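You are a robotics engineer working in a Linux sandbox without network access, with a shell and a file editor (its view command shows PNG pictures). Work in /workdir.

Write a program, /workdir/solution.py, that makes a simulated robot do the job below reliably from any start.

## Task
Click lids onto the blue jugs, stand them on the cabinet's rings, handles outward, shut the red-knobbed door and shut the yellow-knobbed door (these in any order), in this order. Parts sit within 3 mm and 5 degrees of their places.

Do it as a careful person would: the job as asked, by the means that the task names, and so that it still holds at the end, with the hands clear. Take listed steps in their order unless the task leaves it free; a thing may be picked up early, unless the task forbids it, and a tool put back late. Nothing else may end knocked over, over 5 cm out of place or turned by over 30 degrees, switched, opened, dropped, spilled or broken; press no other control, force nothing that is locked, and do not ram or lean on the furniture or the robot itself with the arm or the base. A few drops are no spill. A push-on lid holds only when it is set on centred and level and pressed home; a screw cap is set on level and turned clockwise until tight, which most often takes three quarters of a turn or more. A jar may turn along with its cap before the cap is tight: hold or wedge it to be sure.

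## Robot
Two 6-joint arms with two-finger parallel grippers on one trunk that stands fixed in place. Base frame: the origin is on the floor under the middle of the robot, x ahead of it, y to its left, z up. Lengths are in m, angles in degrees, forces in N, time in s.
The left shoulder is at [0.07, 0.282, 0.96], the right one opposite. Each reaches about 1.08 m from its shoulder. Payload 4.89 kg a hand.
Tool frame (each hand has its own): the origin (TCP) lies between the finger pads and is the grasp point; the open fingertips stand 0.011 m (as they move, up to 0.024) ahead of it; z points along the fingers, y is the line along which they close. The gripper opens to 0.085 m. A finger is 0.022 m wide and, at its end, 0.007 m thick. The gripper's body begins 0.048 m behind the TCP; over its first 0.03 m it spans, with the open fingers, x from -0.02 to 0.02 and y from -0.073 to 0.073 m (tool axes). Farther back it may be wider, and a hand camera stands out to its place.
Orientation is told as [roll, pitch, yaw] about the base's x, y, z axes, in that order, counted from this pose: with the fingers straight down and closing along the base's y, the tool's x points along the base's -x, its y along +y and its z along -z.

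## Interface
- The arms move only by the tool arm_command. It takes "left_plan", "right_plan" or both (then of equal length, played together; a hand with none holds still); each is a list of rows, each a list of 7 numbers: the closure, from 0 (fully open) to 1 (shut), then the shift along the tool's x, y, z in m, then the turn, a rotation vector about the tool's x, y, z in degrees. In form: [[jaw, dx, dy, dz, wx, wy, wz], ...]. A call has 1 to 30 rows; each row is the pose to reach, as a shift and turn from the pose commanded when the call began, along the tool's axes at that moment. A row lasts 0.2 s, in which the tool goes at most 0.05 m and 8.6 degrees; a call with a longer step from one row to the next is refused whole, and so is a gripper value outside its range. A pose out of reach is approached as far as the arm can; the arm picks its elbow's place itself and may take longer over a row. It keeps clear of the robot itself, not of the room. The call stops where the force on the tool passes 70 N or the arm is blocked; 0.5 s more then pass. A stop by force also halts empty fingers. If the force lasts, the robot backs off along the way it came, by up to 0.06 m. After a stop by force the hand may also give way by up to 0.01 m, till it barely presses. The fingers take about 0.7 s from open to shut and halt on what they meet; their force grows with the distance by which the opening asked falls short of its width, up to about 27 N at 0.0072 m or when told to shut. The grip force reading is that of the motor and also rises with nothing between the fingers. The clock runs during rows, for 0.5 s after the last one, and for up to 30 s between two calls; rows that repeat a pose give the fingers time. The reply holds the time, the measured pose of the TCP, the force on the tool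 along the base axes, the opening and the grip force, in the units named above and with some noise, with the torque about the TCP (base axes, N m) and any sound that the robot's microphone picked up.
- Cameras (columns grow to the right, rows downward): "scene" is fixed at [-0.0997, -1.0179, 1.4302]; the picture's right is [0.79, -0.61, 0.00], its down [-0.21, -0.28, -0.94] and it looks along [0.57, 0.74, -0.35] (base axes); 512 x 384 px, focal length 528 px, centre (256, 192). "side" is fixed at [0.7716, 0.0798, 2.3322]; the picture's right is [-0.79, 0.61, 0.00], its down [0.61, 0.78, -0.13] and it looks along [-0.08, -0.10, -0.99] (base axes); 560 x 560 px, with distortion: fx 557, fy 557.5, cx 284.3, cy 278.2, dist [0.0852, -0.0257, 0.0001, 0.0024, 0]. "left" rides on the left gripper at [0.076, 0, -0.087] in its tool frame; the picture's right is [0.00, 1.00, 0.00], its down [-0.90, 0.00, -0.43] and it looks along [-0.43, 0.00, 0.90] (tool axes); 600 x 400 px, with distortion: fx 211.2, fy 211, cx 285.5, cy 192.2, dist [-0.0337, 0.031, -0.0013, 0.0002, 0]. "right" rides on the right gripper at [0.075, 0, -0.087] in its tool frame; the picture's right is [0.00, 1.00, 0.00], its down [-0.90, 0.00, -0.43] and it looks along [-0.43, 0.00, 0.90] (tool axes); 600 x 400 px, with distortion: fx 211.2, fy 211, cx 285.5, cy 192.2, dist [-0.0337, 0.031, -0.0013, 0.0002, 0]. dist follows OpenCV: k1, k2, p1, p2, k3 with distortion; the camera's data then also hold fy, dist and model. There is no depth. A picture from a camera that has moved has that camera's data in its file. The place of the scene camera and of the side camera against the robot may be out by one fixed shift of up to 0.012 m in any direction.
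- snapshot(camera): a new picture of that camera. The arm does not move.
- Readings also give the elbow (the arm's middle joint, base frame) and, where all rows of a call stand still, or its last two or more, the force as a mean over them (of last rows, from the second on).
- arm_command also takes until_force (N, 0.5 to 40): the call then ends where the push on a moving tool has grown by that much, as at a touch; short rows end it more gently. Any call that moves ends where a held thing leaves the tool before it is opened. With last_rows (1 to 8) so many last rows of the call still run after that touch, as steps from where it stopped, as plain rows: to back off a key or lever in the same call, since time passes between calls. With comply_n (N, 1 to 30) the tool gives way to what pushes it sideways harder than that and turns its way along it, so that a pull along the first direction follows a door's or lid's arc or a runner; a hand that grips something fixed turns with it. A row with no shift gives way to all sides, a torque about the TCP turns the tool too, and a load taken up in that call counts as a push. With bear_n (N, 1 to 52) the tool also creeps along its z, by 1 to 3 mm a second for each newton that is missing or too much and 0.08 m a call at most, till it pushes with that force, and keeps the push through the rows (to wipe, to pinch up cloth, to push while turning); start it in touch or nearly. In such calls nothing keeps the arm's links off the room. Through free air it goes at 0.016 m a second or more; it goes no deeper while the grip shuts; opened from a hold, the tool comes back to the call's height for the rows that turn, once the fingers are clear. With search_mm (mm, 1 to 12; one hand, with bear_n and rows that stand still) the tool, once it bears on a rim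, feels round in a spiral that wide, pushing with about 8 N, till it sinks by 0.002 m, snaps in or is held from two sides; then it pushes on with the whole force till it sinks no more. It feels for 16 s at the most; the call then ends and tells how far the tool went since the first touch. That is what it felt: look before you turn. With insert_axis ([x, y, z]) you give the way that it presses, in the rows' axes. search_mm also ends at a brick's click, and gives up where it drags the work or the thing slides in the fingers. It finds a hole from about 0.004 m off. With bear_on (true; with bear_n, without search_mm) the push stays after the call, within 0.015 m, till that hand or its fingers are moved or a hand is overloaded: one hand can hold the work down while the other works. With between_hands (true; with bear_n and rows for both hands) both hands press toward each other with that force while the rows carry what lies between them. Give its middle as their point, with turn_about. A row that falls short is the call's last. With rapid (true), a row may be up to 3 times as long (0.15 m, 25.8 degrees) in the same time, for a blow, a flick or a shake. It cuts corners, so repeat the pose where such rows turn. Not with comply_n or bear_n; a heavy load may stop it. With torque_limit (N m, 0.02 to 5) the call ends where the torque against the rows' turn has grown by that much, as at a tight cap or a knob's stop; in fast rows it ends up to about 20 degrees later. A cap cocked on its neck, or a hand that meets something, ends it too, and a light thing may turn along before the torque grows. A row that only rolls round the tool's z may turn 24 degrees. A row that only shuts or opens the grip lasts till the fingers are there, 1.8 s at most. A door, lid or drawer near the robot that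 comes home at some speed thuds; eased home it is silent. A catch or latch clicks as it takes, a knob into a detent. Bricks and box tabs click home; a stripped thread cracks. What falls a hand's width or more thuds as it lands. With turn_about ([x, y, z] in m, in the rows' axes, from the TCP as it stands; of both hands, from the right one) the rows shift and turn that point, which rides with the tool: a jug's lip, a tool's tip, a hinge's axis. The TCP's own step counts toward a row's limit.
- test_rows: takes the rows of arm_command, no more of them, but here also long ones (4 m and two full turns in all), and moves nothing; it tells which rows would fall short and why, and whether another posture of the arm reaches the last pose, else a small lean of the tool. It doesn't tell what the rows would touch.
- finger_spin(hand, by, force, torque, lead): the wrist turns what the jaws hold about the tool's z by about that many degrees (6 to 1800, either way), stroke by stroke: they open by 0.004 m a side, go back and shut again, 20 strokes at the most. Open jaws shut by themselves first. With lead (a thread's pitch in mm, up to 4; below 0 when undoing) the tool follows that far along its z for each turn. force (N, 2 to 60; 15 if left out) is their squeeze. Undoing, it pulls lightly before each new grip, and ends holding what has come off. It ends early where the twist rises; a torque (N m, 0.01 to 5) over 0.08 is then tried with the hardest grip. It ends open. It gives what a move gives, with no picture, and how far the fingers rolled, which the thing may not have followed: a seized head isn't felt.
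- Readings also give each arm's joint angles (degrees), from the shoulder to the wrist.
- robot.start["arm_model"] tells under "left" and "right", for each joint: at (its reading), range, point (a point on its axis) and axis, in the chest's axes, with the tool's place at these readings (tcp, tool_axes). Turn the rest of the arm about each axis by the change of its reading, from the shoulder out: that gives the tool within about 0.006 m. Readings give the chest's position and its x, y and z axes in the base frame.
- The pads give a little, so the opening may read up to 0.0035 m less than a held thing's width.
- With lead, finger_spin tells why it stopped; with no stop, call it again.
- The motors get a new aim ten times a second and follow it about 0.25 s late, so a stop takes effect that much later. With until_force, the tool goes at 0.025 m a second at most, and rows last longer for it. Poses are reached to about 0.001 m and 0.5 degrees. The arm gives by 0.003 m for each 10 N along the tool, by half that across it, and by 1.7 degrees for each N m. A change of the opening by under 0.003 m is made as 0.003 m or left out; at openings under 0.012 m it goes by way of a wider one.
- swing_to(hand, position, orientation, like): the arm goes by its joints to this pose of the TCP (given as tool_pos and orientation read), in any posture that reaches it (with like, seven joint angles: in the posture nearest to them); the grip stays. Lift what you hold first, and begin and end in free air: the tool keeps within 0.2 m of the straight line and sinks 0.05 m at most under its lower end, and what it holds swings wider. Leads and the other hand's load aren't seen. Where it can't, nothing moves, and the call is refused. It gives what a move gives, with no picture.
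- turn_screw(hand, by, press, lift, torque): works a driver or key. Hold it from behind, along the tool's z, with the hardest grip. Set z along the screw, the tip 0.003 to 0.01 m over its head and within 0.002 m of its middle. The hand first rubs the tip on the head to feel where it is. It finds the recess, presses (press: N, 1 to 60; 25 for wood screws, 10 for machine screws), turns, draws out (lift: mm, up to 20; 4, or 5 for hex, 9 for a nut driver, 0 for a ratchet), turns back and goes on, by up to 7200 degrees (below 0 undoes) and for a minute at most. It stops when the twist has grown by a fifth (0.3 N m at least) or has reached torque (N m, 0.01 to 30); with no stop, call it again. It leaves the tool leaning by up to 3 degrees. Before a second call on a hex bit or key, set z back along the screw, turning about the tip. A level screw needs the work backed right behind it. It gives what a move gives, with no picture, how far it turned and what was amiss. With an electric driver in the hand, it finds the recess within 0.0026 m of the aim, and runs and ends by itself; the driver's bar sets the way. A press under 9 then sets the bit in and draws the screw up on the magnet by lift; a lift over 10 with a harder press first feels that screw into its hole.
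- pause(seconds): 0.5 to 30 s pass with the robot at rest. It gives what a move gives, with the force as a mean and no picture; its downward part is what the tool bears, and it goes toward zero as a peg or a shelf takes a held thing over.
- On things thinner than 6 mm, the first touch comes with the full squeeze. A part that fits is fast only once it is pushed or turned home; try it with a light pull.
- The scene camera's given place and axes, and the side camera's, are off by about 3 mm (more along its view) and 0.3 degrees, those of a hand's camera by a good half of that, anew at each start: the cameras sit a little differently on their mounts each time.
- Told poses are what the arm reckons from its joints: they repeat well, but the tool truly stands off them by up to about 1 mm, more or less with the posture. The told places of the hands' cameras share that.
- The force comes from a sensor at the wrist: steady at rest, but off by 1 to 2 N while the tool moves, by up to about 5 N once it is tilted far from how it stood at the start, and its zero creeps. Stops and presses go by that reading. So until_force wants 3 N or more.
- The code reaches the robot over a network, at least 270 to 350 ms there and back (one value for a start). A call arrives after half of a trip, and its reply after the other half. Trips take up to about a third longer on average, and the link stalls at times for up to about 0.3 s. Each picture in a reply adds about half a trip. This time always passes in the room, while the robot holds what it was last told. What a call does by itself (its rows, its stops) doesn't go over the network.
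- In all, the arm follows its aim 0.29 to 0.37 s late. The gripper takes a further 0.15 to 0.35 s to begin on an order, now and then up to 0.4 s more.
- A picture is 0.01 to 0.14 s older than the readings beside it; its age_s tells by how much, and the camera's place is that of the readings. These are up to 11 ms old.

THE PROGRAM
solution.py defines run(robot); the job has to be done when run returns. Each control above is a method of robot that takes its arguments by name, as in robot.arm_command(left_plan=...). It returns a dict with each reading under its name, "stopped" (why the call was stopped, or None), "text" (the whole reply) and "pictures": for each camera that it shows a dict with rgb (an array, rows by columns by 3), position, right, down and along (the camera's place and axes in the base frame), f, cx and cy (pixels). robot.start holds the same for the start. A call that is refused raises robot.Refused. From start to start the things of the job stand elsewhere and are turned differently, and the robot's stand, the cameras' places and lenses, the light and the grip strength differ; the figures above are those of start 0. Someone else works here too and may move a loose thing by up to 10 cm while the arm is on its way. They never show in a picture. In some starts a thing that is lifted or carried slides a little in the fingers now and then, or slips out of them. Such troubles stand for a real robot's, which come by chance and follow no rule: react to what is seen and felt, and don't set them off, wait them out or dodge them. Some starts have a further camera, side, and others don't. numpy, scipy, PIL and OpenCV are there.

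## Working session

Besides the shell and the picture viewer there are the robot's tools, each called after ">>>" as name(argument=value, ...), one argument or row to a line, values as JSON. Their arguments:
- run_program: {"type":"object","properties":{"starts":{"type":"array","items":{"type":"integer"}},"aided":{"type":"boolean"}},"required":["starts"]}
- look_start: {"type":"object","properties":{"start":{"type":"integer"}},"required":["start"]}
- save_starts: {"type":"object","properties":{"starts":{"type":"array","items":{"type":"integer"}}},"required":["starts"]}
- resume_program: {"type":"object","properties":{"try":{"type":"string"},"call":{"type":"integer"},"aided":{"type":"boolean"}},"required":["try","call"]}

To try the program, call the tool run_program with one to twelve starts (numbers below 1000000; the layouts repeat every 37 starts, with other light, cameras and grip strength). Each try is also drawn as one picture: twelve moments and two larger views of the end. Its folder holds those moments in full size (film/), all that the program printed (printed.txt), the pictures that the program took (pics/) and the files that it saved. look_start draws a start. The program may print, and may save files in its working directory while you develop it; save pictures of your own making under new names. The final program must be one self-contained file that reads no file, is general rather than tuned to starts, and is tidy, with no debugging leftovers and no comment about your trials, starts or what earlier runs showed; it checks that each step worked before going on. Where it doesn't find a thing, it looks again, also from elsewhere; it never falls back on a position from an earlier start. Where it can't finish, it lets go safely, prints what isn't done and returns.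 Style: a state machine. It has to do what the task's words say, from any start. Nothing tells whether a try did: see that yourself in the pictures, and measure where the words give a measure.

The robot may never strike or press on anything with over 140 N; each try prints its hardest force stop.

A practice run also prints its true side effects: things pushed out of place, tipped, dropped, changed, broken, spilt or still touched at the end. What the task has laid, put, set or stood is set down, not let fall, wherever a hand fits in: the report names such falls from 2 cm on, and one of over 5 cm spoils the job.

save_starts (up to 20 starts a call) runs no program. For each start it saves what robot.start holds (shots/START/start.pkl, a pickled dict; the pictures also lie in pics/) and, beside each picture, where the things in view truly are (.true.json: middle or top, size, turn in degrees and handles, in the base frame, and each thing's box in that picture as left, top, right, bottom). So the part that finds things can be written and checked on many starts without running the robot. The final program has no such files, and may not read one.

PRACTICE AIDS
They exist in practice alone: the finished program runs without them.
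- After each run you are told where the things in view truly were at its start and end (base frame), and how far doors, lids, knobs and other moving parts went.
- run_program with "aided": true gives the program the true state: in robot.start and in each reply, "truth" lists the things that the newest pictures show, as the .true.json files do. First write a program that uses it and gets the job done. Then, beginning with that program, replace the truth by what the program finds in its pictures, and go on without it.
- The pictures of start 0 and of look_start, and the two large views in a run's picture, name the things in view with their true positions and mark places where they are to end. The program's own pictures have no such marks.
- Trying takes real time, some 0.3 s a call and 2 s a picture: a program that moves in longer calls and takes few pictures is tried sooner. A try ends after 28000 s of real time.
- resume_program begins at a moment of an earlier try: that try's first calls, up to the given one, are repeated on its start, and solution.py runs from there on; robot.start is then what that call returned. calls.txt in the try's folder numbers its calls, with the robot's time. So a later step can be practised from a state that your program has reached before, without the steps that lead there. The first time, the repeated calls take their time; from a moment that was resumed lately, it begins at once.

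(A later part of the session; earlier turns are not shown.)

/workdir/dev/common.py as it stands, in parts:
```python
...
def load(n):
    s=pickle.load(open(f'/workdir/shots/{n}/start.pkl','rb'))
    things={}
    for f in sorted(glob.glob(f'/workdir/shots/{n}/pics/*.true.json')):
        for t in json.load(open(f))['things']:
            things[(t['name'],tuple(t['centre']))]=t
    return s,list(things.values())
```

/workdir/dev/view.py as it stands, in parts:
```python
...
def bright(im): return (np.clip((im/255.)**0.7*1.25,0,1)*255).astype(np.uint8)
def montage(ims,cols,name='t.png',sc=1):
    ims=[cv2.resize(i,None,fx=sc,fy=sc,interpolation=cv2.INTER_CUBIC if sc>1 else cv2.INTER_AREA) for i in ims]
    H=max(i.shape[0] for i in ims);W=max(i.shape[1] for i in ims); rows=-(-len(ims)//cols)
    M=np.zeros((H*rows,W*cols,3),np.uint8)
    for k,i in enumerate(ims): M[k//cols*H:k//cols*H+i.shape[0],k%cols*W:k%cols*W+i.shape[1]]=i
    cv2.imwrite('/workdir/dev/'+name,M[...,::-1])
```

```bash
cd /workdir/dev; cat truth.py aided1.py lib.py common.py offplan.py cam.py view.py mk.sh
```

```text
def truth_jug(t):
    c=np.array(t['centre']); hp=np.array(t['handles'][0])
    if t['tilt']<30:
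        h=t['yaw']-90; a=c-0.0185*turn(Z,h)[:3,0]
        return standing(a[0],a[1],round(c[2]-0.0735,4)-0.0005,h)
    best=None
    for side in (1,-1):
        for h in t['yaw']-90+np.arange(-20,20,0.5):
            P=lying(0,0,0.71,h,side); cc=apply(P,[0.0185,0,0.0735]); hh=apply(P,[0.0805,0,0.093])
            e=np.linalg.norm(((hh-cc)-(hp-c))[:2])+0.001*max(0,abs(wrap(h-(t['yaw']-90)))-15)
            if best is None or e<best[0]: best=(e,shift(*(c-cc)[:2])@P,side,h,cc[2],hh[2])
    return best[1]
def truth_scene(T):
    D={t['name']:t for t in T}
    r=np.array(D['red-knobbed door']['pivot']);y=np.array(D['yellow-knobbed door']['pivot'])
    S=Scene(standing(*((r+y)/2),round(heading_of(y-r))))
    S.doors={'red':D['red-knobbed door']['now'],'yellow':D['yellow-knobbed door']['now']}
    S.jugs=[Jug(truth_jug(t)) for t in T if t['name']=='small blue jug']
    S.lids=[Lid(standing(*t['centre'][:2],t['centre'][2]-0.023,t['yaw']+90)) for t in T if t['name']=='blue lid']
    return S
import pickle, time
LOG=open('log.txt','w'); PICS=[]
def log(*a): print(*a,file=LOG,flush=True)
def desc(S,m):
    t=m.target; l=S.local(t[:3,3]); tool=m.thing.pose@m.grasp.tool
    return '%s %s/%.0f>%.0f(%.2f,%.2f,%s)c%.1f'%(m.hand.side[0],m.grasp.kind,180-tilt_of(tool),180-tilt_of(t@m.grasp.tool),l[0],l[1],'%.0f'%heading_of((inverse(S.cabinet)@t)[:3,0]) if tilt_of(t)<30 else 'lie',m.cost)
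class Job:
    def __init__(s,robot):
        s.robot=robot; s.readings=dict(robot.start); chest=shift(*robot.start['chest position'])
        s.hands=[Hand(robot,h,s.readings,chest) for h in('left','right')]
        T=list(robot.start['truth']); s.scene=truth_scene(T); s.trunk=trunk_solids(chest,[h.kinematics for h in s.hands])
        s.planner=Planner(s.scene,s.hands,s.trunk); s.load={}
    def snap(s,hand,tag,thing=None):
        rep=s.robot.snapshot(camera=hand.side); p=dict(rep['pictures'][hand.side]); T=rep['truth']
        PICS.append(dict(pic=p,side=hand.side,tool=hand.pose,width=hand.width,tag=tag,truth=T,thing=None if thing is None else (type(thing).__name__,thing.pose.copy(),getattr(thing,'tab',None))))
        if thing is None: return
        isjug=isinstance(thing,Jug); c=apply(thing.pose,[0.0185,0,0.0735] if isjug else [0,0,0.023])
        C=[t for t in T if t['name']==('small blue jug' if isjug else 'blue lid')]
        if not C: log('   ',tag,'not seen'); return
        t=min(C,key=lambda t:np.linalg.norm(t['centre']-c))
        hp=apply(thing.pose,[0.0805,0,0.093]) if isjug else None
        log('   ',tag,'t=%.0f'%s.readings['time'],'off',((t['centre']-c)*1000).round(0),'' if hp is None else ((t['handles'][0]-hp)*1000).round(0),'dyaw %.0f'%wrap(t['yaw']-heading_of(thing.pose[:3,1])+(0 if isjug else 180)),'tilt',t['tilt'],'w',hand.width,'F',hand.force)
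        return t
    def refine(s,hand,tag,thing):
        t=s.snap(hand,tag,thing)
        if t is None: return 0
        old=thing.pose
        if isinstance(thing,Jug):
            thing.pose=truth_jug(t)
        else: thing.pose=standing(*t['centre'][:2],t['centre'][2]-0.023,t['yaw']+90)
        return gap(old,thing.pose)[0]
    def travel(s,hand,goal,load=None,without=(),speed=0.2):
        for other in s.hands:
            if other is not hand and gap(other.pose,other.park)[0]>0.01:
                other.grip(FULL_OPENING) if 0 else None
                for w in s.planner.space(other,other.opening,parked=False).route(other.aim,other.park): other.go(w)
        way=s.planner.space(hand,hand.width,load,without,parked=False).route(hand.aim,goal)
        if way is None: raise Trouble('no route')
        for w in way: hand.go(w,speed)
    def view(s,hand,point,near,load=None,without=(),dist=0.21):
        d=turn(Y,-14)[:3,2]; cam=np.array([0.076,0,-0.087]); C=[];cost=[]
        for h,l in itertools.product(range(-180,180,20),(0,15,30,45)):
            P=hand_pose((0,0,0),h,l); P[:3,3]=point-apply(P,cam+dist*d); C.append(P); cost.append(l/100+gap(P,near)[1]/300+gap(P,near)[0])
        C=np.array(C); room=s.planner.space(hand,hand.opening,load,without).clearance(C); cost=np.array(cost)+np.where(room>0.022,0,99)
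        return C[np.argmin(cost)] if cost.min()<99 else None
    def pick(s,m):
        hand,thing,g=m.hand,m.thing,m.grasp
        pre=lambda: thing.pose@g.tool@shift(z=-g.back)
        isjug=isinstance(thing,Jug)
        hand.grip(g.opening)
        v=s.view(hand,apply(thing.pose,[0.015,0,0.15 if thing.upright else 0.075] if isjug else [0,0,0.03]),pre())
        if v is not None:
            s.travel(hand,v)
            if s.refine(hand,'top',thing)>0.01: raise Trouble('moved')
        s.travel(hand,pre())
        if s.refine(hand,'pre',thing)>0.01: raise Trouble('moved')
        hand.go(pre())
        if hand.feel(thing.pose@g.tool,6.0,0.005): log('    touched on the way in',hand.force,gap(hand.pose,thing.pose@g.tool))
        hand.grip(0.0); s.snap(hand,'closed',thing)
        held=inverse(hand.pose)@thing.pose; out=s.planner.way_out(thing.pose)
        for p in out: hand.go(p@inverse(held),0.06)
        thing.pose=hand.pose@held; s.snap(hand,'lifted',thing)
        return held
    def transfer(s,m):
        hand,thing,g=m.hand,m.thing,m.grasp
        held=s.pick(m); tool=inverse(held); out=s.planner.way_out(m.target)
        s.travel(hand,out[-1]@tool,moved(held,thing.spheres()),(thing,),0.15); thing.pose=hand.pose@held; s.snap(hand,'over',thing)
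        if len(out)>1: hand.go(out[0]@tool,0.1); thing.pose=hand.pose@held; s.snap(hand,'inside',thing)
        hand.go(shift(z=0.004)@m.target@tool,0.06)
        t=hand.feel(shift(z=-0.004)@m.target@tool,3.0,0.001); thing.pose=hand.pose@held
        log('    down',t,(thing.pose[2,3]-m.target[2,3]).round(4)); s.snap(hand,'down',thing)
        hand.grip(g.opening); hand.go(hand.aim@shift(z=-g.back),0.1); thing.pose=m.target; s.refine(hand,'left',thing)
        if isinstance(thing,Jug):
            v=s.view(hand,apply(thing.pose,[0.015,0,0.15 if thing.upright else 0.075]),hand.aim)
            if v is not None: s.travel(hand,v); s.snap(hand,'after',thing)
    def put_lid(s,m,jug):
        hand,lid,g=m.hand,m.thing,m.grasp
        held=s.pick(m); tool=inverse(held); load=moved(held,lid.spheres()); h=heading_of(m.target[:3,0])
        seat=lambda up: standing(*apply(jug.pose,(0,0,LID_SEAT+up)),h)@tool
        side=seat(0.075); side[:3,3]-=0.085*unit(side[:3,0]*[1,1,0])
        try:
            s.travel(hand,side,load,(lid,),0.15); s.refine(hand,'jugside',jug)
        except Trouble: log('    no side view')
        s.travel(hand,seat(0.045),load,(lid,),0.15); s.refine(hand,'jugunder',jug); lid.pose=hand.pose@held; s.snap(hand,'lidover',lid)
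        for err in (ERR[len(s.scene.lids)-1],(0,0,0),(0.001,0.001,0),(-0.001,-0.001,0)):
            err=np.array(err); hand.go(shift(*err)@seat(0.024),0.06); hand.rest(); f0=hand.force
            t=hand.feel(shift(*err)@seat(-0.002),4.0,0.002); up=(hand.pose@held)[2,3]-jug.pose[2,3]-LID_SEAT
            log('    err',err,'touch',t,up.round(4),(hand.force-f0).round(1),s.readings[hand.side+'_ft_torque'],hand.heard)
            if up<0.008: break
            hand.go(seat(0.03),0.06); s.refine(hand,'again',jug)
        for k in range(8):
            hand.send([shift(z=-0.003)@hand.aim]*3); F=hand.force-f0
            log('      press',((hand.pose@held)[2,3]-jug.pose[2,3]-LID_SEAT).round(4),F.round(1),hand.heard)
            if 'snap' in hand.heard or F[2]>35: break
        hand.go(shift(*err)@seat(0.0005),0.06); lid.pose=hand.pose@held; s.snap(hand,'seated',lid)
        hand.grip(g.opening); hand.go(hand.aim@shift(z=-g.back),0.1)
        s.scene.lids.remove(lid); jug.tab=wrap(h-heading_of(jug.pose[:3,0])); s.refine(hand,'lidded',jug)
        jug.tab=wrap(h-heading_of(jug.pose[:3,0]))
    def shut(s,colour):
        S=s.scene; best=None
        for hand,h,lean in itertools.product(s.hands,range(-180,180,15),(0,15,30)):
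            def at(a):
                P=hand_pose((0,0,0),h,lean); P[:3,3]=apply(S.door_frame(colour,a),(0.15,DOOR_THICKNESS+0.014,CABINET_HEIGHT-0.018))-apply(P,(0,0,0.017)); return P
            angles=np.linspace(S.doors[colour]+10,0,25); W=np.array([at(a) for a in angles])
            sp=s.planner.space(hand,0.0,without=(colour,)); room=sp.clearance(W).min()
            if room<0.005: continue
            r2=min(clearance_of(apply(w[None],np.r_[HAND_SPHERES[:,:3],finger_spheres(0)[7:15,:3]]),np.r_[HAND_SPHERES[:,3],finger_spheres(0)[7:15,3]],S.door_solids(colour,a))[0] for w,a in zip(W,angles))
            q=hand.kinematics.solve(W)[0]
            c=lean/30+max(0,0.02-min(room,r2))*100+max(0,35-q[:,2].min())/20+np.abs(q[:,5]).max()/300
            if np.abs(np.diff(q,axis=0)).max()<15 and (best is None or c<best[0]): best=(c,hand,h,lean,W,room,r2)
        c,hand,h,lean,W,room,r2=best; log('DOOR',colour,hand.side,h,lean,room,r2)
        hand.grip(0.0); s.travel(hand,shift(z=0.06)@W[0]); s.snap(hand,'door'); hand.feel(W[0],5.0,0.005)
        st=hand.send(W[1:-3]); log('    arc',st,hand.force,hand.heard)
        n=S.door_frame(colour,0)[:3,1]
        for w in list(W[-3:])+[shift(*-n*0.002*k)@W[-1] for k in range(1,5)]:
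            t=hand.feel(w,8.0,0.002); T=[t for t in s.readings.get('truth',[]) if colour in t['name']]; s.snap(hand,'doorpush')
            log('    push',t,S.local(hand.pose[:3,3]).round(4),hand.force,hand.heard,[t['now'] for t in PICS[-1]['truth'] if colour in t['name']])
            if t: break
        hand.go(shift(*n*0.02)@hand.aim,0.06); hand.go(shift(z=0.06)@hand.aim); S.doors[colour]=0; s.snap(hand,'doordone')
    def run(s):
        S,P=s.scene,s.planner
        for it in range(18):
            try:
                todo=[j for j in S.jugs if not j.lidded]; m=None
                if todo:
                    for j in sorted(todo,key=lambda j:not j.upright):
                        m=P.lid_move(j) if j.upright else None
                        if m: log('LID',desc(S,m)); s.put_lid(m,j); break
                    if m: continue
                    for j in todo:
                        m=P.standing_move(j)
                        if m: log('STAND',desc(S,m)); s.transfer(m); break
                else:
                    todo=[j for j in S.jugs if not P.shelved(j.pose)]
                    if not todo: break
                    rings=[i for i in range(3) if all(gap(S.ring(i),j.pose)[0]>0.03 for j in S.jugs)]
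                    for j in sorted(todo,key=lambda j:abs(S.local(j.pose[:3,3])[0])):
                        m=P.shelving_move(j,rings)
                        if m: log('MOVE',desc(S,m)); s.transfer(m); break
                if m is None: log('STUCK'); return
            except Trouble as e:
                log('TROUBLE',e)
                if 'moved' not in str(e):
                    for h in s.hands: s.snap(h,'trouble')
                    rep=s.robot.snapshot(camera='side'); log([(t['name'],t['centre'],t['tilt']) for t in rep['truth'] if 'blue' in t['name']], [(h.pose[:3,3],h.width) for h in s.hands]); return
        for c in DOOR_SIDE: s.shut(c)
ERR=[(0.002,0.0,0),(0,-0.002,0),(0,0.0015,0)]
def run(robot):
    try: Job(robot).run()
    finally: pickle.dump(PICS,open('dump.pkl','wb'))
import glob
exec(''.join(open(f).read() for f in sorted(glob.glob('/workdir/dev/p[0-9]_*.py')))+open('/workdir/dev/truth.py').read())
from common import *
import pickle, json, glob, os, numpy as np
def load(n):
    s=pickle.load(open(f'/workdir/shots/{n}/start.pkl','rb'))
    things={}
    for f in sorted(glob.glob(f'/workdir/shots/{n}/pics/*.true.json')):
        for t in json.load(open(f))['things']:
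            things[(t['name'],tuple(t['centre']))]=t
    return s,list(things.values())
from lib import *
import sys,time
class H:
    def __init__(s,side,st):
        s.side=side; s.kinematics=Kinematics(st['arm_model'][side],shift(*st['chest position'])); sg=1 if side=='left' else -1
        s.park=s.pose=hand_pose((0.42,sg*0.56,1.2),sg*15)
def desc(S,m):
    if m is None: return 'NONE'
    t=m.target; l=S.local(t[:3,3]); tool=m.thing.pose@m.grasp.tool
    return '%s %s/%.0f>%.0f(%.2f,%.2f,%s)c%.1f'%(m.hand.side[0],m.grasp.kind,180-tilt_of(tool),180-tilt_of(t@m.grasp.tool),l[0],l[1],'%.0f'%heading_of((inverse(S.cabinet)@t)[:3,0]) if tilt_of(t)<30 else 'lie',m.cost)
for n in map(int,sys.argv[1:]):
    s,T=load(n); S=truth_scene(T); hands=[H('left',s),H('right',s)]
    P=Planner(S,hands,trunk_solids(shift(*s['chest position']),[h.kinematics for h in hands]))
    t=time.time(); out=[]
    for it in range(20):
        todo=[j for j in S.jugs if not j.lidded]; m=None
        if todo:
            for j in sorted(todo,key=lambda j:not j.upright):
                m=P.lid_move(j) if j.upright else None
                if m:
                    S.lids.remove(m.thing); j.tab=heading_of((inverse(j.pose)@m.target)[:3,0]); out.append('LID '+desc(S,m)); break
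            if m: continue
            for j in todo:
                m=P.standing_move(j)
                if m: out.append('STAND '+desc(S,m)); j.pose=m.target; break
        else:
            todo=[j for j in S.jugs if not P.shelved(j.pose)]
            if not todo: break
            rings=[i for i in range(3) if all(gap(S.ring(i),j.pose)[0]>0.03 for j in S.jugs)]
            for j in sorted(todo,key=lambda j:abs(S.local(j.pose[:3,3])[0])):
                m=P.shelving_move(j,rings)
                if m: out.append(desc(S,m)); j.pose=m.target; break
        if m is None: out.append('STUCK'); break
    print(n,'%.0fs'%(time.time()-t),' | '.join(out),flush=True)
import numpy as np, cv2
def project(p,P):
    P=np.asarray(P,float); d=P-p['position']
    z=d@p['along']; x=d@p['right']/z; y=d@p['down']/z
    k1,k2,p1,p2,k3=p.get('dist',np.zeros(5)); r2=x*x+y*y; g=1+r2*(k1+r2*(k2+r2*k3))
    return np.stack([p['f']*(x*g+2*p1*x*y+p2*(r2+2*x*x))+p['cx'],p.get('fy',p['f'])*(y*g+p1*(r2+2*y*y)+2*p2*x*y)+p['cy']],-1)
def ortho(p,o,a,b,ra,rb,res=0.00025):
    A,B=np.meshgrid(np.arange(ra[0],ra[1],res),np.arange(rb[1],rb[0],-res))
    uv=project(p,o+A[...,None]*a+B[...,None]*b).astype(np.float32)
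    return cv2.remap(p['rgb'],uv[...,0],uv[...,1],cv2.INTER_CUBIC)
def grid(im,ra,rb,res=0.00025,st=0.01):
    im=im.copy()
    for x in np.arange(np.ceil(ra[0]/st),ra[1]/st):
        c=int(round((x*st-ra[0])/res)); im[::4,c:c+1]=(255,0,0) if x==0 else (255,255,0) if x%5==0 else (0,0,0)
    for y in np.arange(np.ceil(rb[0]/st),rb[1]/st):
        r=int(round((rb[1]-y*st)/res)); im[r:r+1,::4]=(255,0,0) if y==0 else (255,255,0) if y%5==0 else (0,0,0)
    return im
import pickle,sys,cv2,numpy as np
def bright(im): return (np.clip((im/255.)**0.7*1.25,0,1)*255).astype(np.uint8)
def montage(ims,cols,name='t.png',sc=1):
    ims=[cv2.resize(i,None,fx=sc,fy=sc,interpolation=cv2.INTER_CUBIC if sc>1 else cv2.INTER_AREA) for i in ims]
    H=max(i.shape[0] for i in ims);W=max(i.shape[1] for i in ims); rows=-(-len(ims)//cols)
    M=np.zeros((H*rows,W*cols,3),np.uint8)
    for k,i in enumerate(ims): M[k//cols*H:k//cols*H+i.shape[0],k%cols*W:k%cols*W+i.shape[1]]=i
    cv2.imwrite('/workdir/dev/'+name,M[...,::-1])
#!/bin/bash
cd /workdir/dev; cat "$@" > /workdir/solution.py; python3 -m py_compile /workdir/solution.py
```

```bash
cd /workdir/runs; ls; cat 006_start13/log.txt; echo ------; cat 006_start2/log.txt | tail -40
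```

```text
003_start12
004_start12
005_start2
006_start1
006_start13
006_start16
006_start2
LID r tab/15>15(-0.36,0.06,65)c1.0
    top t=14 off [0. 0. 0.]  dyaw 0 tilt 0 w 0.0403 F [-0.4  0.2  0.8]
    pre t=17 off [0. 0. 0.]  dyaw 0 tilt 0 w 0.0403 F [1.2 0.6 1. ]
    closed t=24 off [0. 0. 0.]  dyaw 0 tilt 0 w 0.0118 F [1.6 0.4 0.9]
    lifted t=27 off [-1.  0.  0.]  dyaw 0 tilt 0 w 0.0118 F [ 1.2  0.1 -0.1]
    no side view
    jugunder t=40 off [0. 0. 0.] [ 0.  1. -0.] dyaw 0 tilt 0 w 0.0118 F [1.1 0.6 0.1]
    lidover t=40 off [-1.  0.  0.]  dyaw -0 tilt 0 w 0.0118 F [1.1 0.6 0.1]
    err [0.     0.0015 0.    ] touch True 0.0184 [-0.4  0.   2.4] [-0.06, 0.17, 0.02] 
    again t=48 off [0. 0. 0.] [ 0.  1. -0.] dyaw 0 tilt 0 w 0.0118 F [ 0.7  1.1 -0.7]
    err [0 0 0] touch True 0.0007 [-0.1  0.4  0.9] [-0.11, 0.09, 0.02] 
      press 0.0006 [-0.6  0.1  5.1] 
      press 0.0005 [-0.5 -0.6  9.5] 
      press 0.0003 [-0.8 -0.8 14.3] 
      press -0.0007 [-1.1 -1.5 18. ] heard: snap
    seated t=64 off [-1.  0. -0.]  dyaw 0 tilt 0 w 0.0118 F [ 1.   0.8 -0.3]
    lidded t=68 off [-1.  1.  0.] [-1.  1. -0.] dyaw 0 tilt 0 w 0.04 F [1.  0.9 0.3]
LID r tab/28>28(0.38,-0.03,65)c1.8
    top t=78 off [0. 0. 0.]  dyaw 0 tilt 0 w 0.0396 F [0.4 0.2 0.5]
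    pre t=82 off [0. 0. 0.]  dyaw 0 tilt 0 w 0.0396 F [1.6 1.  0.5]
    closed t=90 off [1. 0. 0.]  dyaw 0 tilt 0 w 0.0118 F [1.  0.  0.9]
    lifted t=92 off [ 1. -0. -0.]  dyaw 0 tilt 0 w 0.0118 F [ 1.7  1.1 -0.4]
    no side view
    jugunder t=104 off [0. 0. 0.] [ 0.  1. -0.] dyaw 0 tilt 0 w 0.0118 F [ 2.4  0.9 -0.1]
    lidover t=104 off [ 0. -0.  0.]  dyaw 0 tilt 0 w 0.0118 F [ 2.4  0.9 -0.1]
    err [ 0.    -0.002  0.   ] touch True 0.019 [ 0.2 -0.6  1.1] [-0.05, 0.31, 0.09] 
    again t=114 off [0. 0. 0.] [ 0.  1. -0.] dyaw 0 tilt 0 w 0.0118 F [ 1.7  0.5 -0.5]
    err [0 0 0] touch True 0.0008 [ 0.2 -0.3  0.3] [-0.12, 0.3, 0.08] 
      press 0.0006 [ 0.  -0.2  4.1] 
      press 0.0005 [-0.3 -0.2  8.3] 
      press 0.0004 [-0.2 -0.5 12.6] 
      press -0.0001 [-0.9 -0.5 16.2] 
      press -0.0008 [-2.1 -0.2 20.1] heard: snap
    seated t=131 off [1. 0. 0.]  dyaw 0 tilt 0 w 0.0118 F [ 1.3  1.  -0.3]
    lidded t=136 off [0. 0. 0.] [ 1.  1. -0.] dyaw -1 tilt 0 w 0.0396 F [ 2.   1.3 -0.3]
STAND r flat/24>90(-0.56,-0.12,-120)c2.3
    top t=154 off [0. 0. 1.] [-0. -0.  1.] dyaw 2 tilt 86 w 0.0314 F [ 0.8 -0.2  0. ]
    pre t=158 off [0. 0. 1.] [-0. -0.  1.] dyaw 2 tilt 86 w 0.0314 F [ 0.8 -0.1  0.5]
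    touched on the way in [1.5 0.9 1.3] (np.float64(0.006408571635257264), np.float64(0.34935231639344555))
    closed t=166 off [0. 1. 1.] [ 1. -0.  1.] dyaw 2 tilt 86 w 0.0089 F [1.2 0.3 0.3]
    lifted t=169 off [-0.  2.  1.] [ 1. -0.  1.] dyaw 2 tilt 86 w 0.0089 F [ 1.4  0.4 -1.6]
    over t=176 off [ 0. -0.  1.] [ 0. -0. -1.] dyaw -0 tilt 1 w 0.0089 F [ 1.  -0.8  0.4]
    down True -0.0006
    down t=181 off [ 1. -0.  1.] [ 0. -0. -0.] dyaw -0 tilt 2 w 0.0089 F [ 1.2 -1.2  1.6]
    left t=185 off [3. 2. 1.] [3. 1. 0.] dyaw 0 tilt 0 w 0.0318 F [ 1.4 -1.   0.8]
    after t=192 off [0. 0. 0.] [-0. -1.  0.] dyaw 0 tilt 0 w 0.0318 F [-0.5  0.5 -0.6]
LID r tab/0>0(-0.56,-0.12,145)c1.4
    top t=206 off [0. 0. 0.]  dyaw 0 tilt 0 w 0.04 F [0.3 0.1 0.3]
    pre t=208 off [0. 0. 0.]  dyaw 0 tilt 0 w 0.04 F [ 0.5 -0.2  0.1]
    closed t=216 off [0. 0. 0.]  dyaw 0 tilt 0 w 0.0118 F [0.4 0.  0. ]
    lifted t=219 off [ 0.  0. -1.]  dyaw 0 tilt 0 w 0.0118 F [ 0.3 -0.1 -0.3]
    jugside t=231 off [0. 0. 0.] [-0. -1.  0.] dyaw 0 tilt 0 w 0.0118 F [ 0.5 -0.7 -0.4]
    jugunder t=234 off [0. 0. 0.] [-0. -1.  0.] dyaw 0 tilt 0 w 0.0118 F [0.  0.7 0.2]
    lidover t=234 off [-1.  0. -0.]  dyaw -0 tilt 0 w 0.0118 F [0.  0.7 0.2]
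    err [0.002 0.    0.   ] touch True 0.0008 [-0.1 -0.3  0.6] [-0.01, 0.02, -0.01] 
      press 0.0006 [-0.2 -0.5  5.9] 
      press 0.0005 [-0.7 -1.  11.6] 
      press 0.0004 [ 0.2 -0.3 16.2] 
      press -0.0007 [-1.2 -2.2 21. ] heard: snap
    seated t=250 off [-0.  1. -0.]  dyaw 0 tilt 0 w 0.0118 F [ 0.7  0.  -0.6]
    lidded t=255 off [2. 0. 0.] [2. 0. 0.] dyaw 0 tilt 0 w 0.04 F [ 0.3 -0.5 -0.6]
MOVE l tab/0>0(-0.30,0.01,-120)c3.8
    top t=273 off [0. 0. 0.] [ 0. -0. -0.] dyaw 0 tilt 0 w 0.0403 F [-0.2  0.3  0.4]
    pre t=276 off [0. 0. 0.] [ 0. -0. -0.] dyaw 0 tilt 0 w 0.0403 F [ 0.   0.2 -0.1]
    closed t=283 off [0. 0. 0.] [ 0. -0. -0.] dyaw 0 tilt 0 w 0.0118 F [-0.2 -0.2  0.6]
    lifted t=286 off [ 0.  0. -0.] [ 1. -0.  0.] dyaw -0 tilt 0 w 0.0118 F [ 0.1 -0.3 -0.7]
    over t=295 off [0. 1. 0.] [0. 1. 1.] dyaw -0 tilt 0 w 0.0118 F [ 0.1  0.4 -1. ]
    down True 0.0001
    down t=300 off [-0.  1.  0.] [-0.  1. -0.] dyaw -0 tilt 0 w 0.0118 F [-0.4  0.1  0.8]
    left t=305 off [-1.  0.  1.] [-1.  0.  0.] dyaw 0 tilt 0 w 0.0396 F [ 0.   0.3 -0.3]
    after t=307 off [0. 0. 0.] [-0.  0. -0.] dyaw 0 tilt 0 w 0.0396 F [ 0.1 -0.1  0.1]
MOVE r shelve/65>65(-0.11,0.10,-90)c2.0
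    top t=337 off [0. 0. 0.] [-0.  0. -0.] dyaw 0 tilt 0 w 0.0429 F [ 0.7 -0.5 -0.3]
    pre t=343 off [0. 0. 0.] [-0.  0. -0.] dyaw 0 tilt 0 w 0.0429 F [5.1 2.4 0.8]
    closed t=351 off [0. 1. 0.] [-0.  1. -0.] dyaw -1 tilt 0 w 0.0207 F [4.3 2.3 1.4]
    lifted t=354 off [-0.  1. -0.] [-0.  1.  0.] dyaw -1 tilt 0 w 0.0207 F [ 3.9  2.5 -0.8]
    over t=370 off [ 0. -0. -1.] [-1.  1. -1.] dyaw -1 tilt 1 w 0.0207 F [3.1 1.3 0.1]
    inside t=375 off [-1.  0. -1.] [-1.  1. -0.] dyaw -1 tilt 1 w 0.0207 F [ 3.6  1.4 -1. ]
    down True 0.0014
    down t=379 off [ 0.  0. -0.] [-1.  1. -0.] dyaw -1 tilt 0 w 0.0207 F [3.4 1.  1.5]
    left t=383 off [-0. -0.  1.] [-1. -0.  1.] dyaw -1 tilt 0 w 0.0422 F [3.9 1.6 0.1]
MOVE r tab/28>28(0.00,-0.08,-120)c4.7
    top t=398 off [0. 0. 0.] [ 0.  0. -0.] dyaw 0 tilt 0 w 0.0422 F [2.4 1.2 0. ]
    pre t=401 off [0. 0. 0.] [ 0.  0. -0.] dyaw 0 tilt 0 w 0.0422 F [ 2.   0.4 -0.3]
    closed t=409 off [0. 0. 0.] [ 0. -1. -0.] dyaw 0 tilt 0 w 0.0118 F [ 2.3  0.7 -0.2]
    lifted t=412 off [-0. -1.  0.] [-0. -0. -0.] dyaw 0 tilt 0 w 0.0118 F [ 2.5  1.2 -1. ]
    over t=426 off [ 1. -0.  0.] [ 1. -1.  0.] dyaw 0 tilt 0 w 0.0118 F [-0.3 -0.9 -0.5]
    down True 0.0001
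    down t=432 off [1. 0. 0.] [2. 0. 0.] dyaw 0 tilt 0 w 0.0118 F [-0.6 -1.   0. ]
    left t=436 off [ 0. -1.  1.] [ 0. -2.  0.] dyaw 0 tilt 0 w 0.0396 F [ 0.1 -0.6 -0.2]
    after t=439 off [0. 0. 0.] [-0. -1. -0.] dyaw 0 tilt 0 w 0.0396 F [ 0.3 -0.6 -0.7]
MOVE r shelve/65>65(0.00,0.10,-90)c1.9
    top t=446 off [0. 0. 0.] [-0. -1. -0.] dyaw 0 tilt 0 w 0.0429 F [ 0.4 -0.2 -0.7]
    pre t=452 off [0. 0. 0.] [-0. -1. -0.] dyaw 0 tilt 0 w 0.0429 F [4.2 2.2 1. ]
    closed t=460 off [0. 0. 0.] [-0.  0. -0.] dyaw 0 tilt 0 w 0.0207 F [4.4 2.1 1. ]
    lifted t=462 off [ 0.  0. -0.] [ 0.  0. -0.] dyaw -0 tilt 0 w 0.0207 F [ 4.4  1.4 -1.1]
    over t=465 off [-0.  0.  0.] [-1.  0. -0.] dyaw -0 tilt 0 w 0.0207 F [ 4.3  2.  -0.1]
    inside t=470 off [-0.  0. -1.] [-1.  0.  0.] dyaw -0 tilt 0 w 0.0207 F [ 3.9  1.1 -0.5]
    down True 0.0008
    down t=474 off [-0.  0.  0.] [-1.  0.  0.] dyaw -0 tilt 0 w 0.0207 F [4.1 1.7 1.1]
    left t=479 off [0. 0. 1.] [-1.  0.  1.] dyaw 0 tilt 0 w 0.0422 F [ 3.9  1.8 -0.6]
MOVE l tab/0>0(-0.11,-0.08,-30)c4.3
    top t=496 off [0. 0. 0.] [-0.  0.  0.] dyaw 0 tilt 0 w 0.0396 F [0.  0.1 0.4]
    pre t=498 off [0. 0. 0.] [-0.  0.  0.] dyaw 0 tilt 0 w 0.0396 F [-0.4 -0.3  0.5]
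    closed t=505 off [0. 0. 0.] [-0.  0.  1.] dyaw 0 tilt 0 w 0.0118 F [-0.3  0.2  0.5]
    lifted t=508 off [0. 0. 0.] [-0.  0.  1.] dyaw 0 tilt 0 w 0.0118 F [-0.4  0.4 -0.7]
    over t=520 off [-0.  1.  1.] [0. 1. 0.] dyaw -1 tilt 0 w 0.0118 F [-1.   0.  -0.4]
    down True -0.0002
    down t=524 off [-0.  1.  1.] [-0.  1.  0.] dyaw -1 tilt 0 w 0.0118 F [-0.9  0.2  1. ]
    left t=529 off [-1.  1.  1.] [-2.  1.  0.] dyaw -1 tilt 0 w 0.04 F [ 0.1 -0.3  0.1]
    after t=531 off [0. 0. 0.] [ 0.  0. -0.] dyaw 0 tilt 0 w 0.0396 F [-0.7  0.3  0.2]
MOVE r shelve/65>65(0.11,0.10,-90)c2.2
    top t=548 off [0. 0. 0.] [ 0.  0. -0.] dyaw 0 tilt 0 w 0.0422 F [ 0.2  0.4 -0.8]
    pre t=555 off [0. 0. 0.] [ 0.  0. -0.] dyaw 0 tilt 0 w 0.0422 F [ 0.1 -1.3  0.5]
    closed t=563 off [0. 0. 0.] [ 0.  0. -0.] dyaw 0 tilt 0 w 0.0207 F [ 0.  -2.  -0.3]
    lifted t=566 off [-1.  0.  0.] [-0.  0.  1.] dyaw 0 tilt 0 w 0.0207 F [ 0.3 -1.2 -1. ]
    over t=572 off [-0.  0.  0.] [-0. -0. -0.] dyaw 0 tilt 0 w 0.0207 F [ 4.   1.5 -0.3]
    inside t=576 off [-0.  0. -0.] [-0. -0.  0.] dyaw 0 tilt 0 w 0.0207 F [ 3.9  1.5 -0.8]
    down True 0.001
    down t=581 off [-0.  0.  0.] [-0. -0.  0.] dyaw 0 tilt 0 w 0.0207 F [3.7 1.3 0.8]
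    left t=585 off [-1. -0.  1.] [-0. -0.  1.] dyaw 0 tilt 0 w 0.0422 F [ 3.8  0.7 -0.1]
DOOR red right 45 0 0.01569998450577259 0.018084824
    arc None [-0.7 -0.7 -0.1] 
    push False [-0.0399 -0.0529  0.2537] [-0.4 -0.3  0.1]  [11.5]
    push False [-0.0356 -0.0397  0.2538] [ 0.1  0.1 -0.6] heard: click [0.0]
    push False [-0.0327 -0.0269  0.2533] [-0.2  0.  -0.4]  [0.0]
    push False [-0.0334 -0.0249  0.2535] [-0.4  0.  -0.3]  [0.0]
    push False [-0.0333 -0.0231  0.254 ] [-0.2 -0.1 -0.5]  [0.0]
    push False [-0.033  -0.0219  0.2544] [-5.  -4.5  0.6]  [-0.0]
    push False [-0.0332 -0.0211  0.2547] [-8.1 -5.4  2.2]  [-0.0]
DOOR yellow right 15 15 0.014198282733559608 0.013769571
    arc None [ 1.4  1.  -0.3] 
    push False [ 0.0387 -0.057   0.2535] [ 0.7  0.4 -0.6]  [11.5]
    push False [ 0.0342 -0.0449  0.2527] [ 0.3  0.1 -0.1] heard: click [0.0]
    push False [ 0.0316 -0.0317  0.2532] [ 1.   1.  -0.1]  [0.0]
    push False [ 0.0313 -0.0296  0.2534] [ 0.6  0.9 -0.5]  [0.0]
    push False [ 0.0317 -0.0276  0.2537] [ 0.6  0.4 -0.4]  [-0.0]
    push False [ 0.0317 -0.027   0.2537] [-2.3 -2.2 -0.6]  [-0.0]
    push False [ 0.0317 -0.0259  0.2541] [-4.7 -5.3  0.7]  [-0.0]
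------
    seated t=195 off [ 0.  0. -2.]  dyaw 0 tilt 0 w 0.012 F [-1.   0.7  9.4]
    lidded t=202 off [0. 1. 0.] [-1.  1. -0.] dyaw -1 tilt 0 w 0.04 F [0.  1.2 0.3]
MOVE l tab/0>0(-0.30,0.08,-180)c3.9
    top t=223 off [0. 0. 0.] [-0. -1. -0.] dyaw 0 tilt 0 w 0.0396 F [ 0.2 -0.3 -0.2]
    pre t=225 off [0. 0. 0.] [-0. -1. -0.] dyaw 0 tilt 0 w 0.0396 F [ 0.7 -0.5 -0.8]
    closed t=232 off [0. 0. 0.] [-0. -1. -0.] dyaw 0 tilt 0 w 0.012 F [ 0.3 -0.8 -0.3]
    lifted t=235 off [ 0. -1.  0.] [ 0. -1. -0.] dyaw 0 tilt 0 w 0.012 F [ 0.  -0.4 -1.1]
    over t=240 off [1. 0. 0.] [ 1.  0. -0.] dyaw -1 tilt 0 w 0.012 F [ 0.2 -0.3 -1.3]
    down True 0.0
    down t=246 off [1. 0. 1.] [0. 0. 0.] dyaw -1 tilt 0 w 0.012 F [ 0.1 -0.3  0.1]
    left t=250 off [2. 1. 1.] [1. 1. 0.] dyaw -1 tilt 0 w 0.04 F [ 0.3 -0.5 -0.6]
    after t=252 off [0. 0. 0.] [-1. -1. -0.] dyaw 0 tilt 0 w 0.04 F [ 0.5 -0.6 -0.7]
MOVE l shelve/55>55(0.11,0.09,-90)c3.1
    top t=274 off [0. 0. 0.] [-1. -1. -0.] dyaw 0 tilt 0 w 0.0428 F [ 0.  -0.1 -0.2]
    pre t=280 off [0. 0. 0.] [-1. -1. -0.] dyaw 0 tilt 0 w 0.0428 F [-0.1 -2.4  0. ]
    closed t=288 off [0. 0. 0.] [ 0.  0. -0.] dyaw 0 tilt 0 w 0.0208 F [-0.3 -2.   0.1]
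    lifted t=290 off [-1. -0. -1.] [-0.  0.  0.] dyaw -0 tilt 0 w 0.0208 F [-0.1 -1.7 -0.9]
    over t=313 off [-2. -2. -3.] [-1. -1. -0.] dyaw 0 tilt 3 w 0.0208 F [ 0.  -1.5 -2.8]
    inside t=317 off [-2. -2. -3.] [-1. -1.  0.] dyaw 0 tilt 3 w 0.0208 F [-0.3 -1.6 -2.4]
    down True 0.0004
    down t=323 off [ 0. -0.  1.] [-0. -0.  0.] dyaw -0 tilt 0 w 0.0208 F [-0.4 -1.7 -0.7]
    left t=327 off [-1.  1.  1.] [ 0. -0.  1.] dyaw 0 tilt 0 w 0.042 F [-0.1 -1.6 -2. ]
MOVE l tab/0>0(-0.11,-0.09,-90)c4.1
    top t=342 off [0. 0. 0.] [ 0. -1. -0.] dyaw 0 tilt 0 w 0.0416 F [-0.2 -0.3 -0.2]
    pre t=344 off [0. 0. 0.] [ 0. -1. -0.] dyaw 0 tilt 0 w 0.0416 F [ 0.1 -0.6  0. ]
    closed t=353 off [0. 0. 0.] [ 0.  0. -0.] dyaw 0 tilt 0 w 0.012 F [ 0.1 -0.9  0.1]
    lifted t=356 off [ 0.  0. -0.] [0. 0. 0.] dyaw 0 tilt 0 w 0.012 F [-0.3 -0.6 -1.5]
    over t=372 off [-0.  1. -0.] [ 1.  0. -1.] dyaw 0 tilt 0 w 0.012 F [ 0.2 -0.4 -1.4]
    down True 0.0002
    down t=376 off [0. 0. 0.] [ 0.  0. -0.] dyaw 0 tilt 0 w 0.012 F [-0.1 -0.5 -0.2]
    left t=380 off [-0.  0.  1.] [-0. -0.  0.] dyaw 0 tilt 0 w 0.04 F [ 0.1 -0.5 -0.6]
    after t=382 off [0. 0. 0.] [-0. -0. -0.] dyaw 0 tilt 0 w 0.04 F [ 0.2 -0.7 -0.3]
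MOVE r shelve/65>65(-0.00,0.09,-90)c1.9
    top t=400 off [0. 0. 0.] [-0. -0. -0.] dyaw 0 tilt 0 w 0.0428 F [-0.3  0.3 -0.4]
    pre t=406 off [0. 0. 0.] [-0. -0. -0.] dyaw 0 tilt 0 w 0.0428 F [-1.3 -0.4  5.4]
    closed t=414 off [0. 0. 0.] [-0. -0. -0.] dyaw 0 tilt 0 w 0.0208 F [-1.2 -0.4  5.2]
    lifted t=416 off [-10. -10. -18.] [-5. -5. -4.] dyaw 0 tilt 14 w 0.0212 F [-1.5 -0.5  4.3]
    over t=419 off [ -6.  -4. -12.] [-3. -2. -5.] dyaw -0 tilt 7 w 0.0212 F [-1.4 -0.1  5.3]
TROUBLE the right arm fell short of a pose
[('small blue jug', [0.877, 0.062, 0.805], 0), ('small blue jug', [0.75, 0.095, 0.806], 55), ('small blue jug', [0.977, -0.261, 0.795], 0), ('blue lid', [0.89, 0.074, 0.883], 0), ('blue lid', [0.803, 0.145, 0.836], 55), ('blue lid', [0.985, -0.245, 0.873], 0)] [(array([0.4182, 0.5592, 1.2012]), 0.04), (array([0.7486, 0.0917, 0.8639]), 0.0196)]
```

View /workdir/start0/pics/000_scene.png

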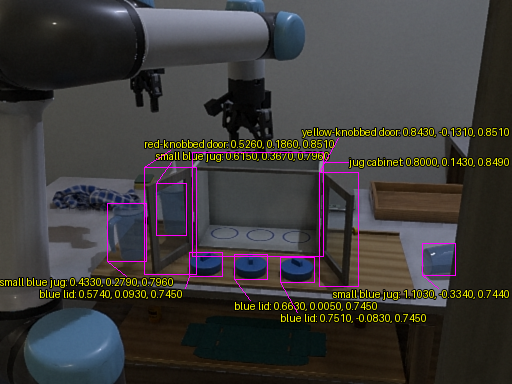

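View /workdir/start0/pics/000_side.png

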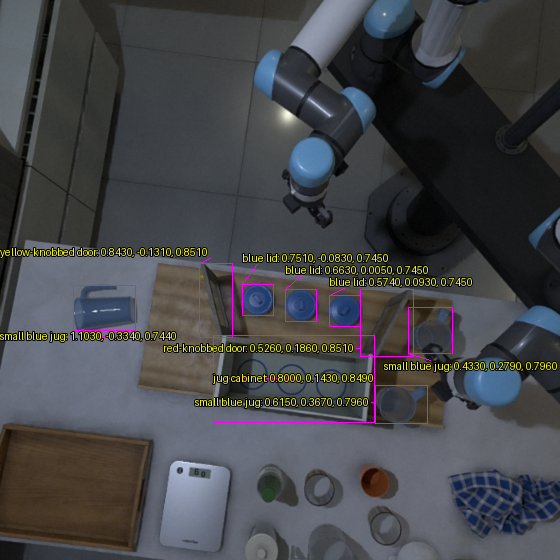

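```bash
cd /workdir/dev; cat > show.py <<'E'
from view import *
run=sys.argv[1]; D=pickle.load(open(f'/workdir/runs/{run}/dump.pkl','rb'))
if len(sys.argv)==2:
    print(' '.join(f"{i}:{d['tag']}" for i,d in enumerate(D))); sys.exit()
idx=[int(a) for a in sys.argv[2].split(',')]
ims=[]
for i in idx:
    im=bright(D[i]['pic']['rgb']).copy(); cv2.putText(im,f"{i} {D[i]['tag']}",(5,18),0,0.6,(255,255,0),1); ims.append(im)
montage(ims,3 if len(ims)>4 else 2)
E
python3 show.py 006_start13; python3 show.py 006_start13 0,1,3,4,7,8,17,20,23
```

```text
0:top 1:pre 2:closed 3:lifted 4:jugunder 5:lidover 6:again 7:seated 8:lidded 9:top 10:pre 11:closed 12:lifted 13:jugunder 14:lidover 15:again 16:seated 17:lidded 18:top 19:pre 20:closed 21:lifted 22:over 23:down 24:left 25:after 26:top 27:pre 28:closed 29:lifted 30:jugside 31:jugunder 32:lidover 33:seated 34:lidded 35:top 36:pre 37:closed 38:lifted 39:over 40:down 41:left 42:after 43:top 44:pre 45:closed 46:lifted 47:over 48:inside 49:down 50:left 51:top 52:pre 53:closed 54:lifted 55:over 56:down 57:left 58:after 59:top 60:pre 61:closed 62:lifted 63:over 64:inside 65:down 66:left 67:top 68:pre 69:closed 70:lifted 71:over 72:down 73:left 74:after 75:top 76:pre 77:closed 78:lifted 79:over 80:inside 81:down 82:left 83:door 84:doorpush 85:doorpush 86:doorpush 87:doorpush 88:doorpush 89:doorpush 90:doorpush 91:doordone 92:door 93:doorpush 94:doorpush 95:doorpush 96:doorpush 97:doorpush 98:doorpush 99:doorpush 100:doordone
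```

View /workdir/dev/t.png

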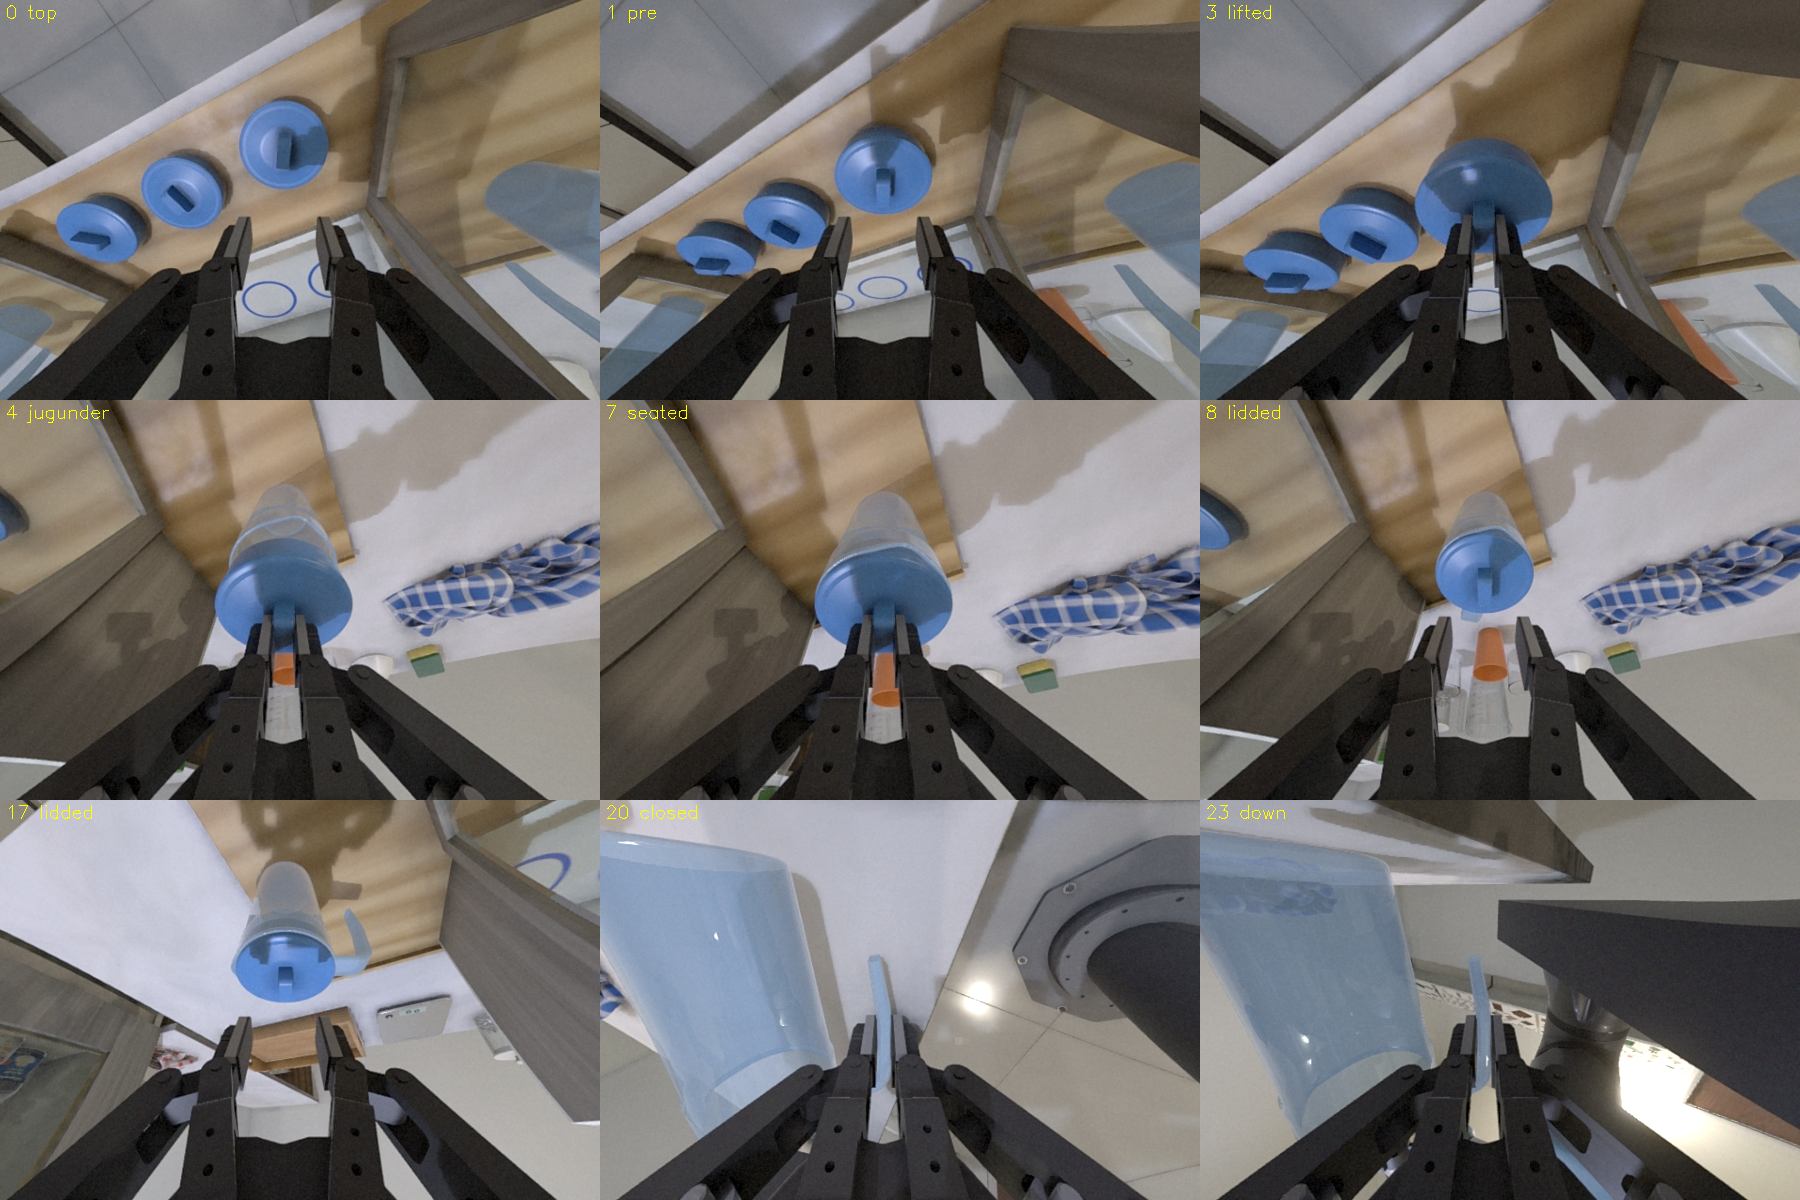

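```bash
cd /workdir/dev; python3 show.py 006_start13 18,25,43,44,46,47,48,50,83
```

```text
(no output)
```

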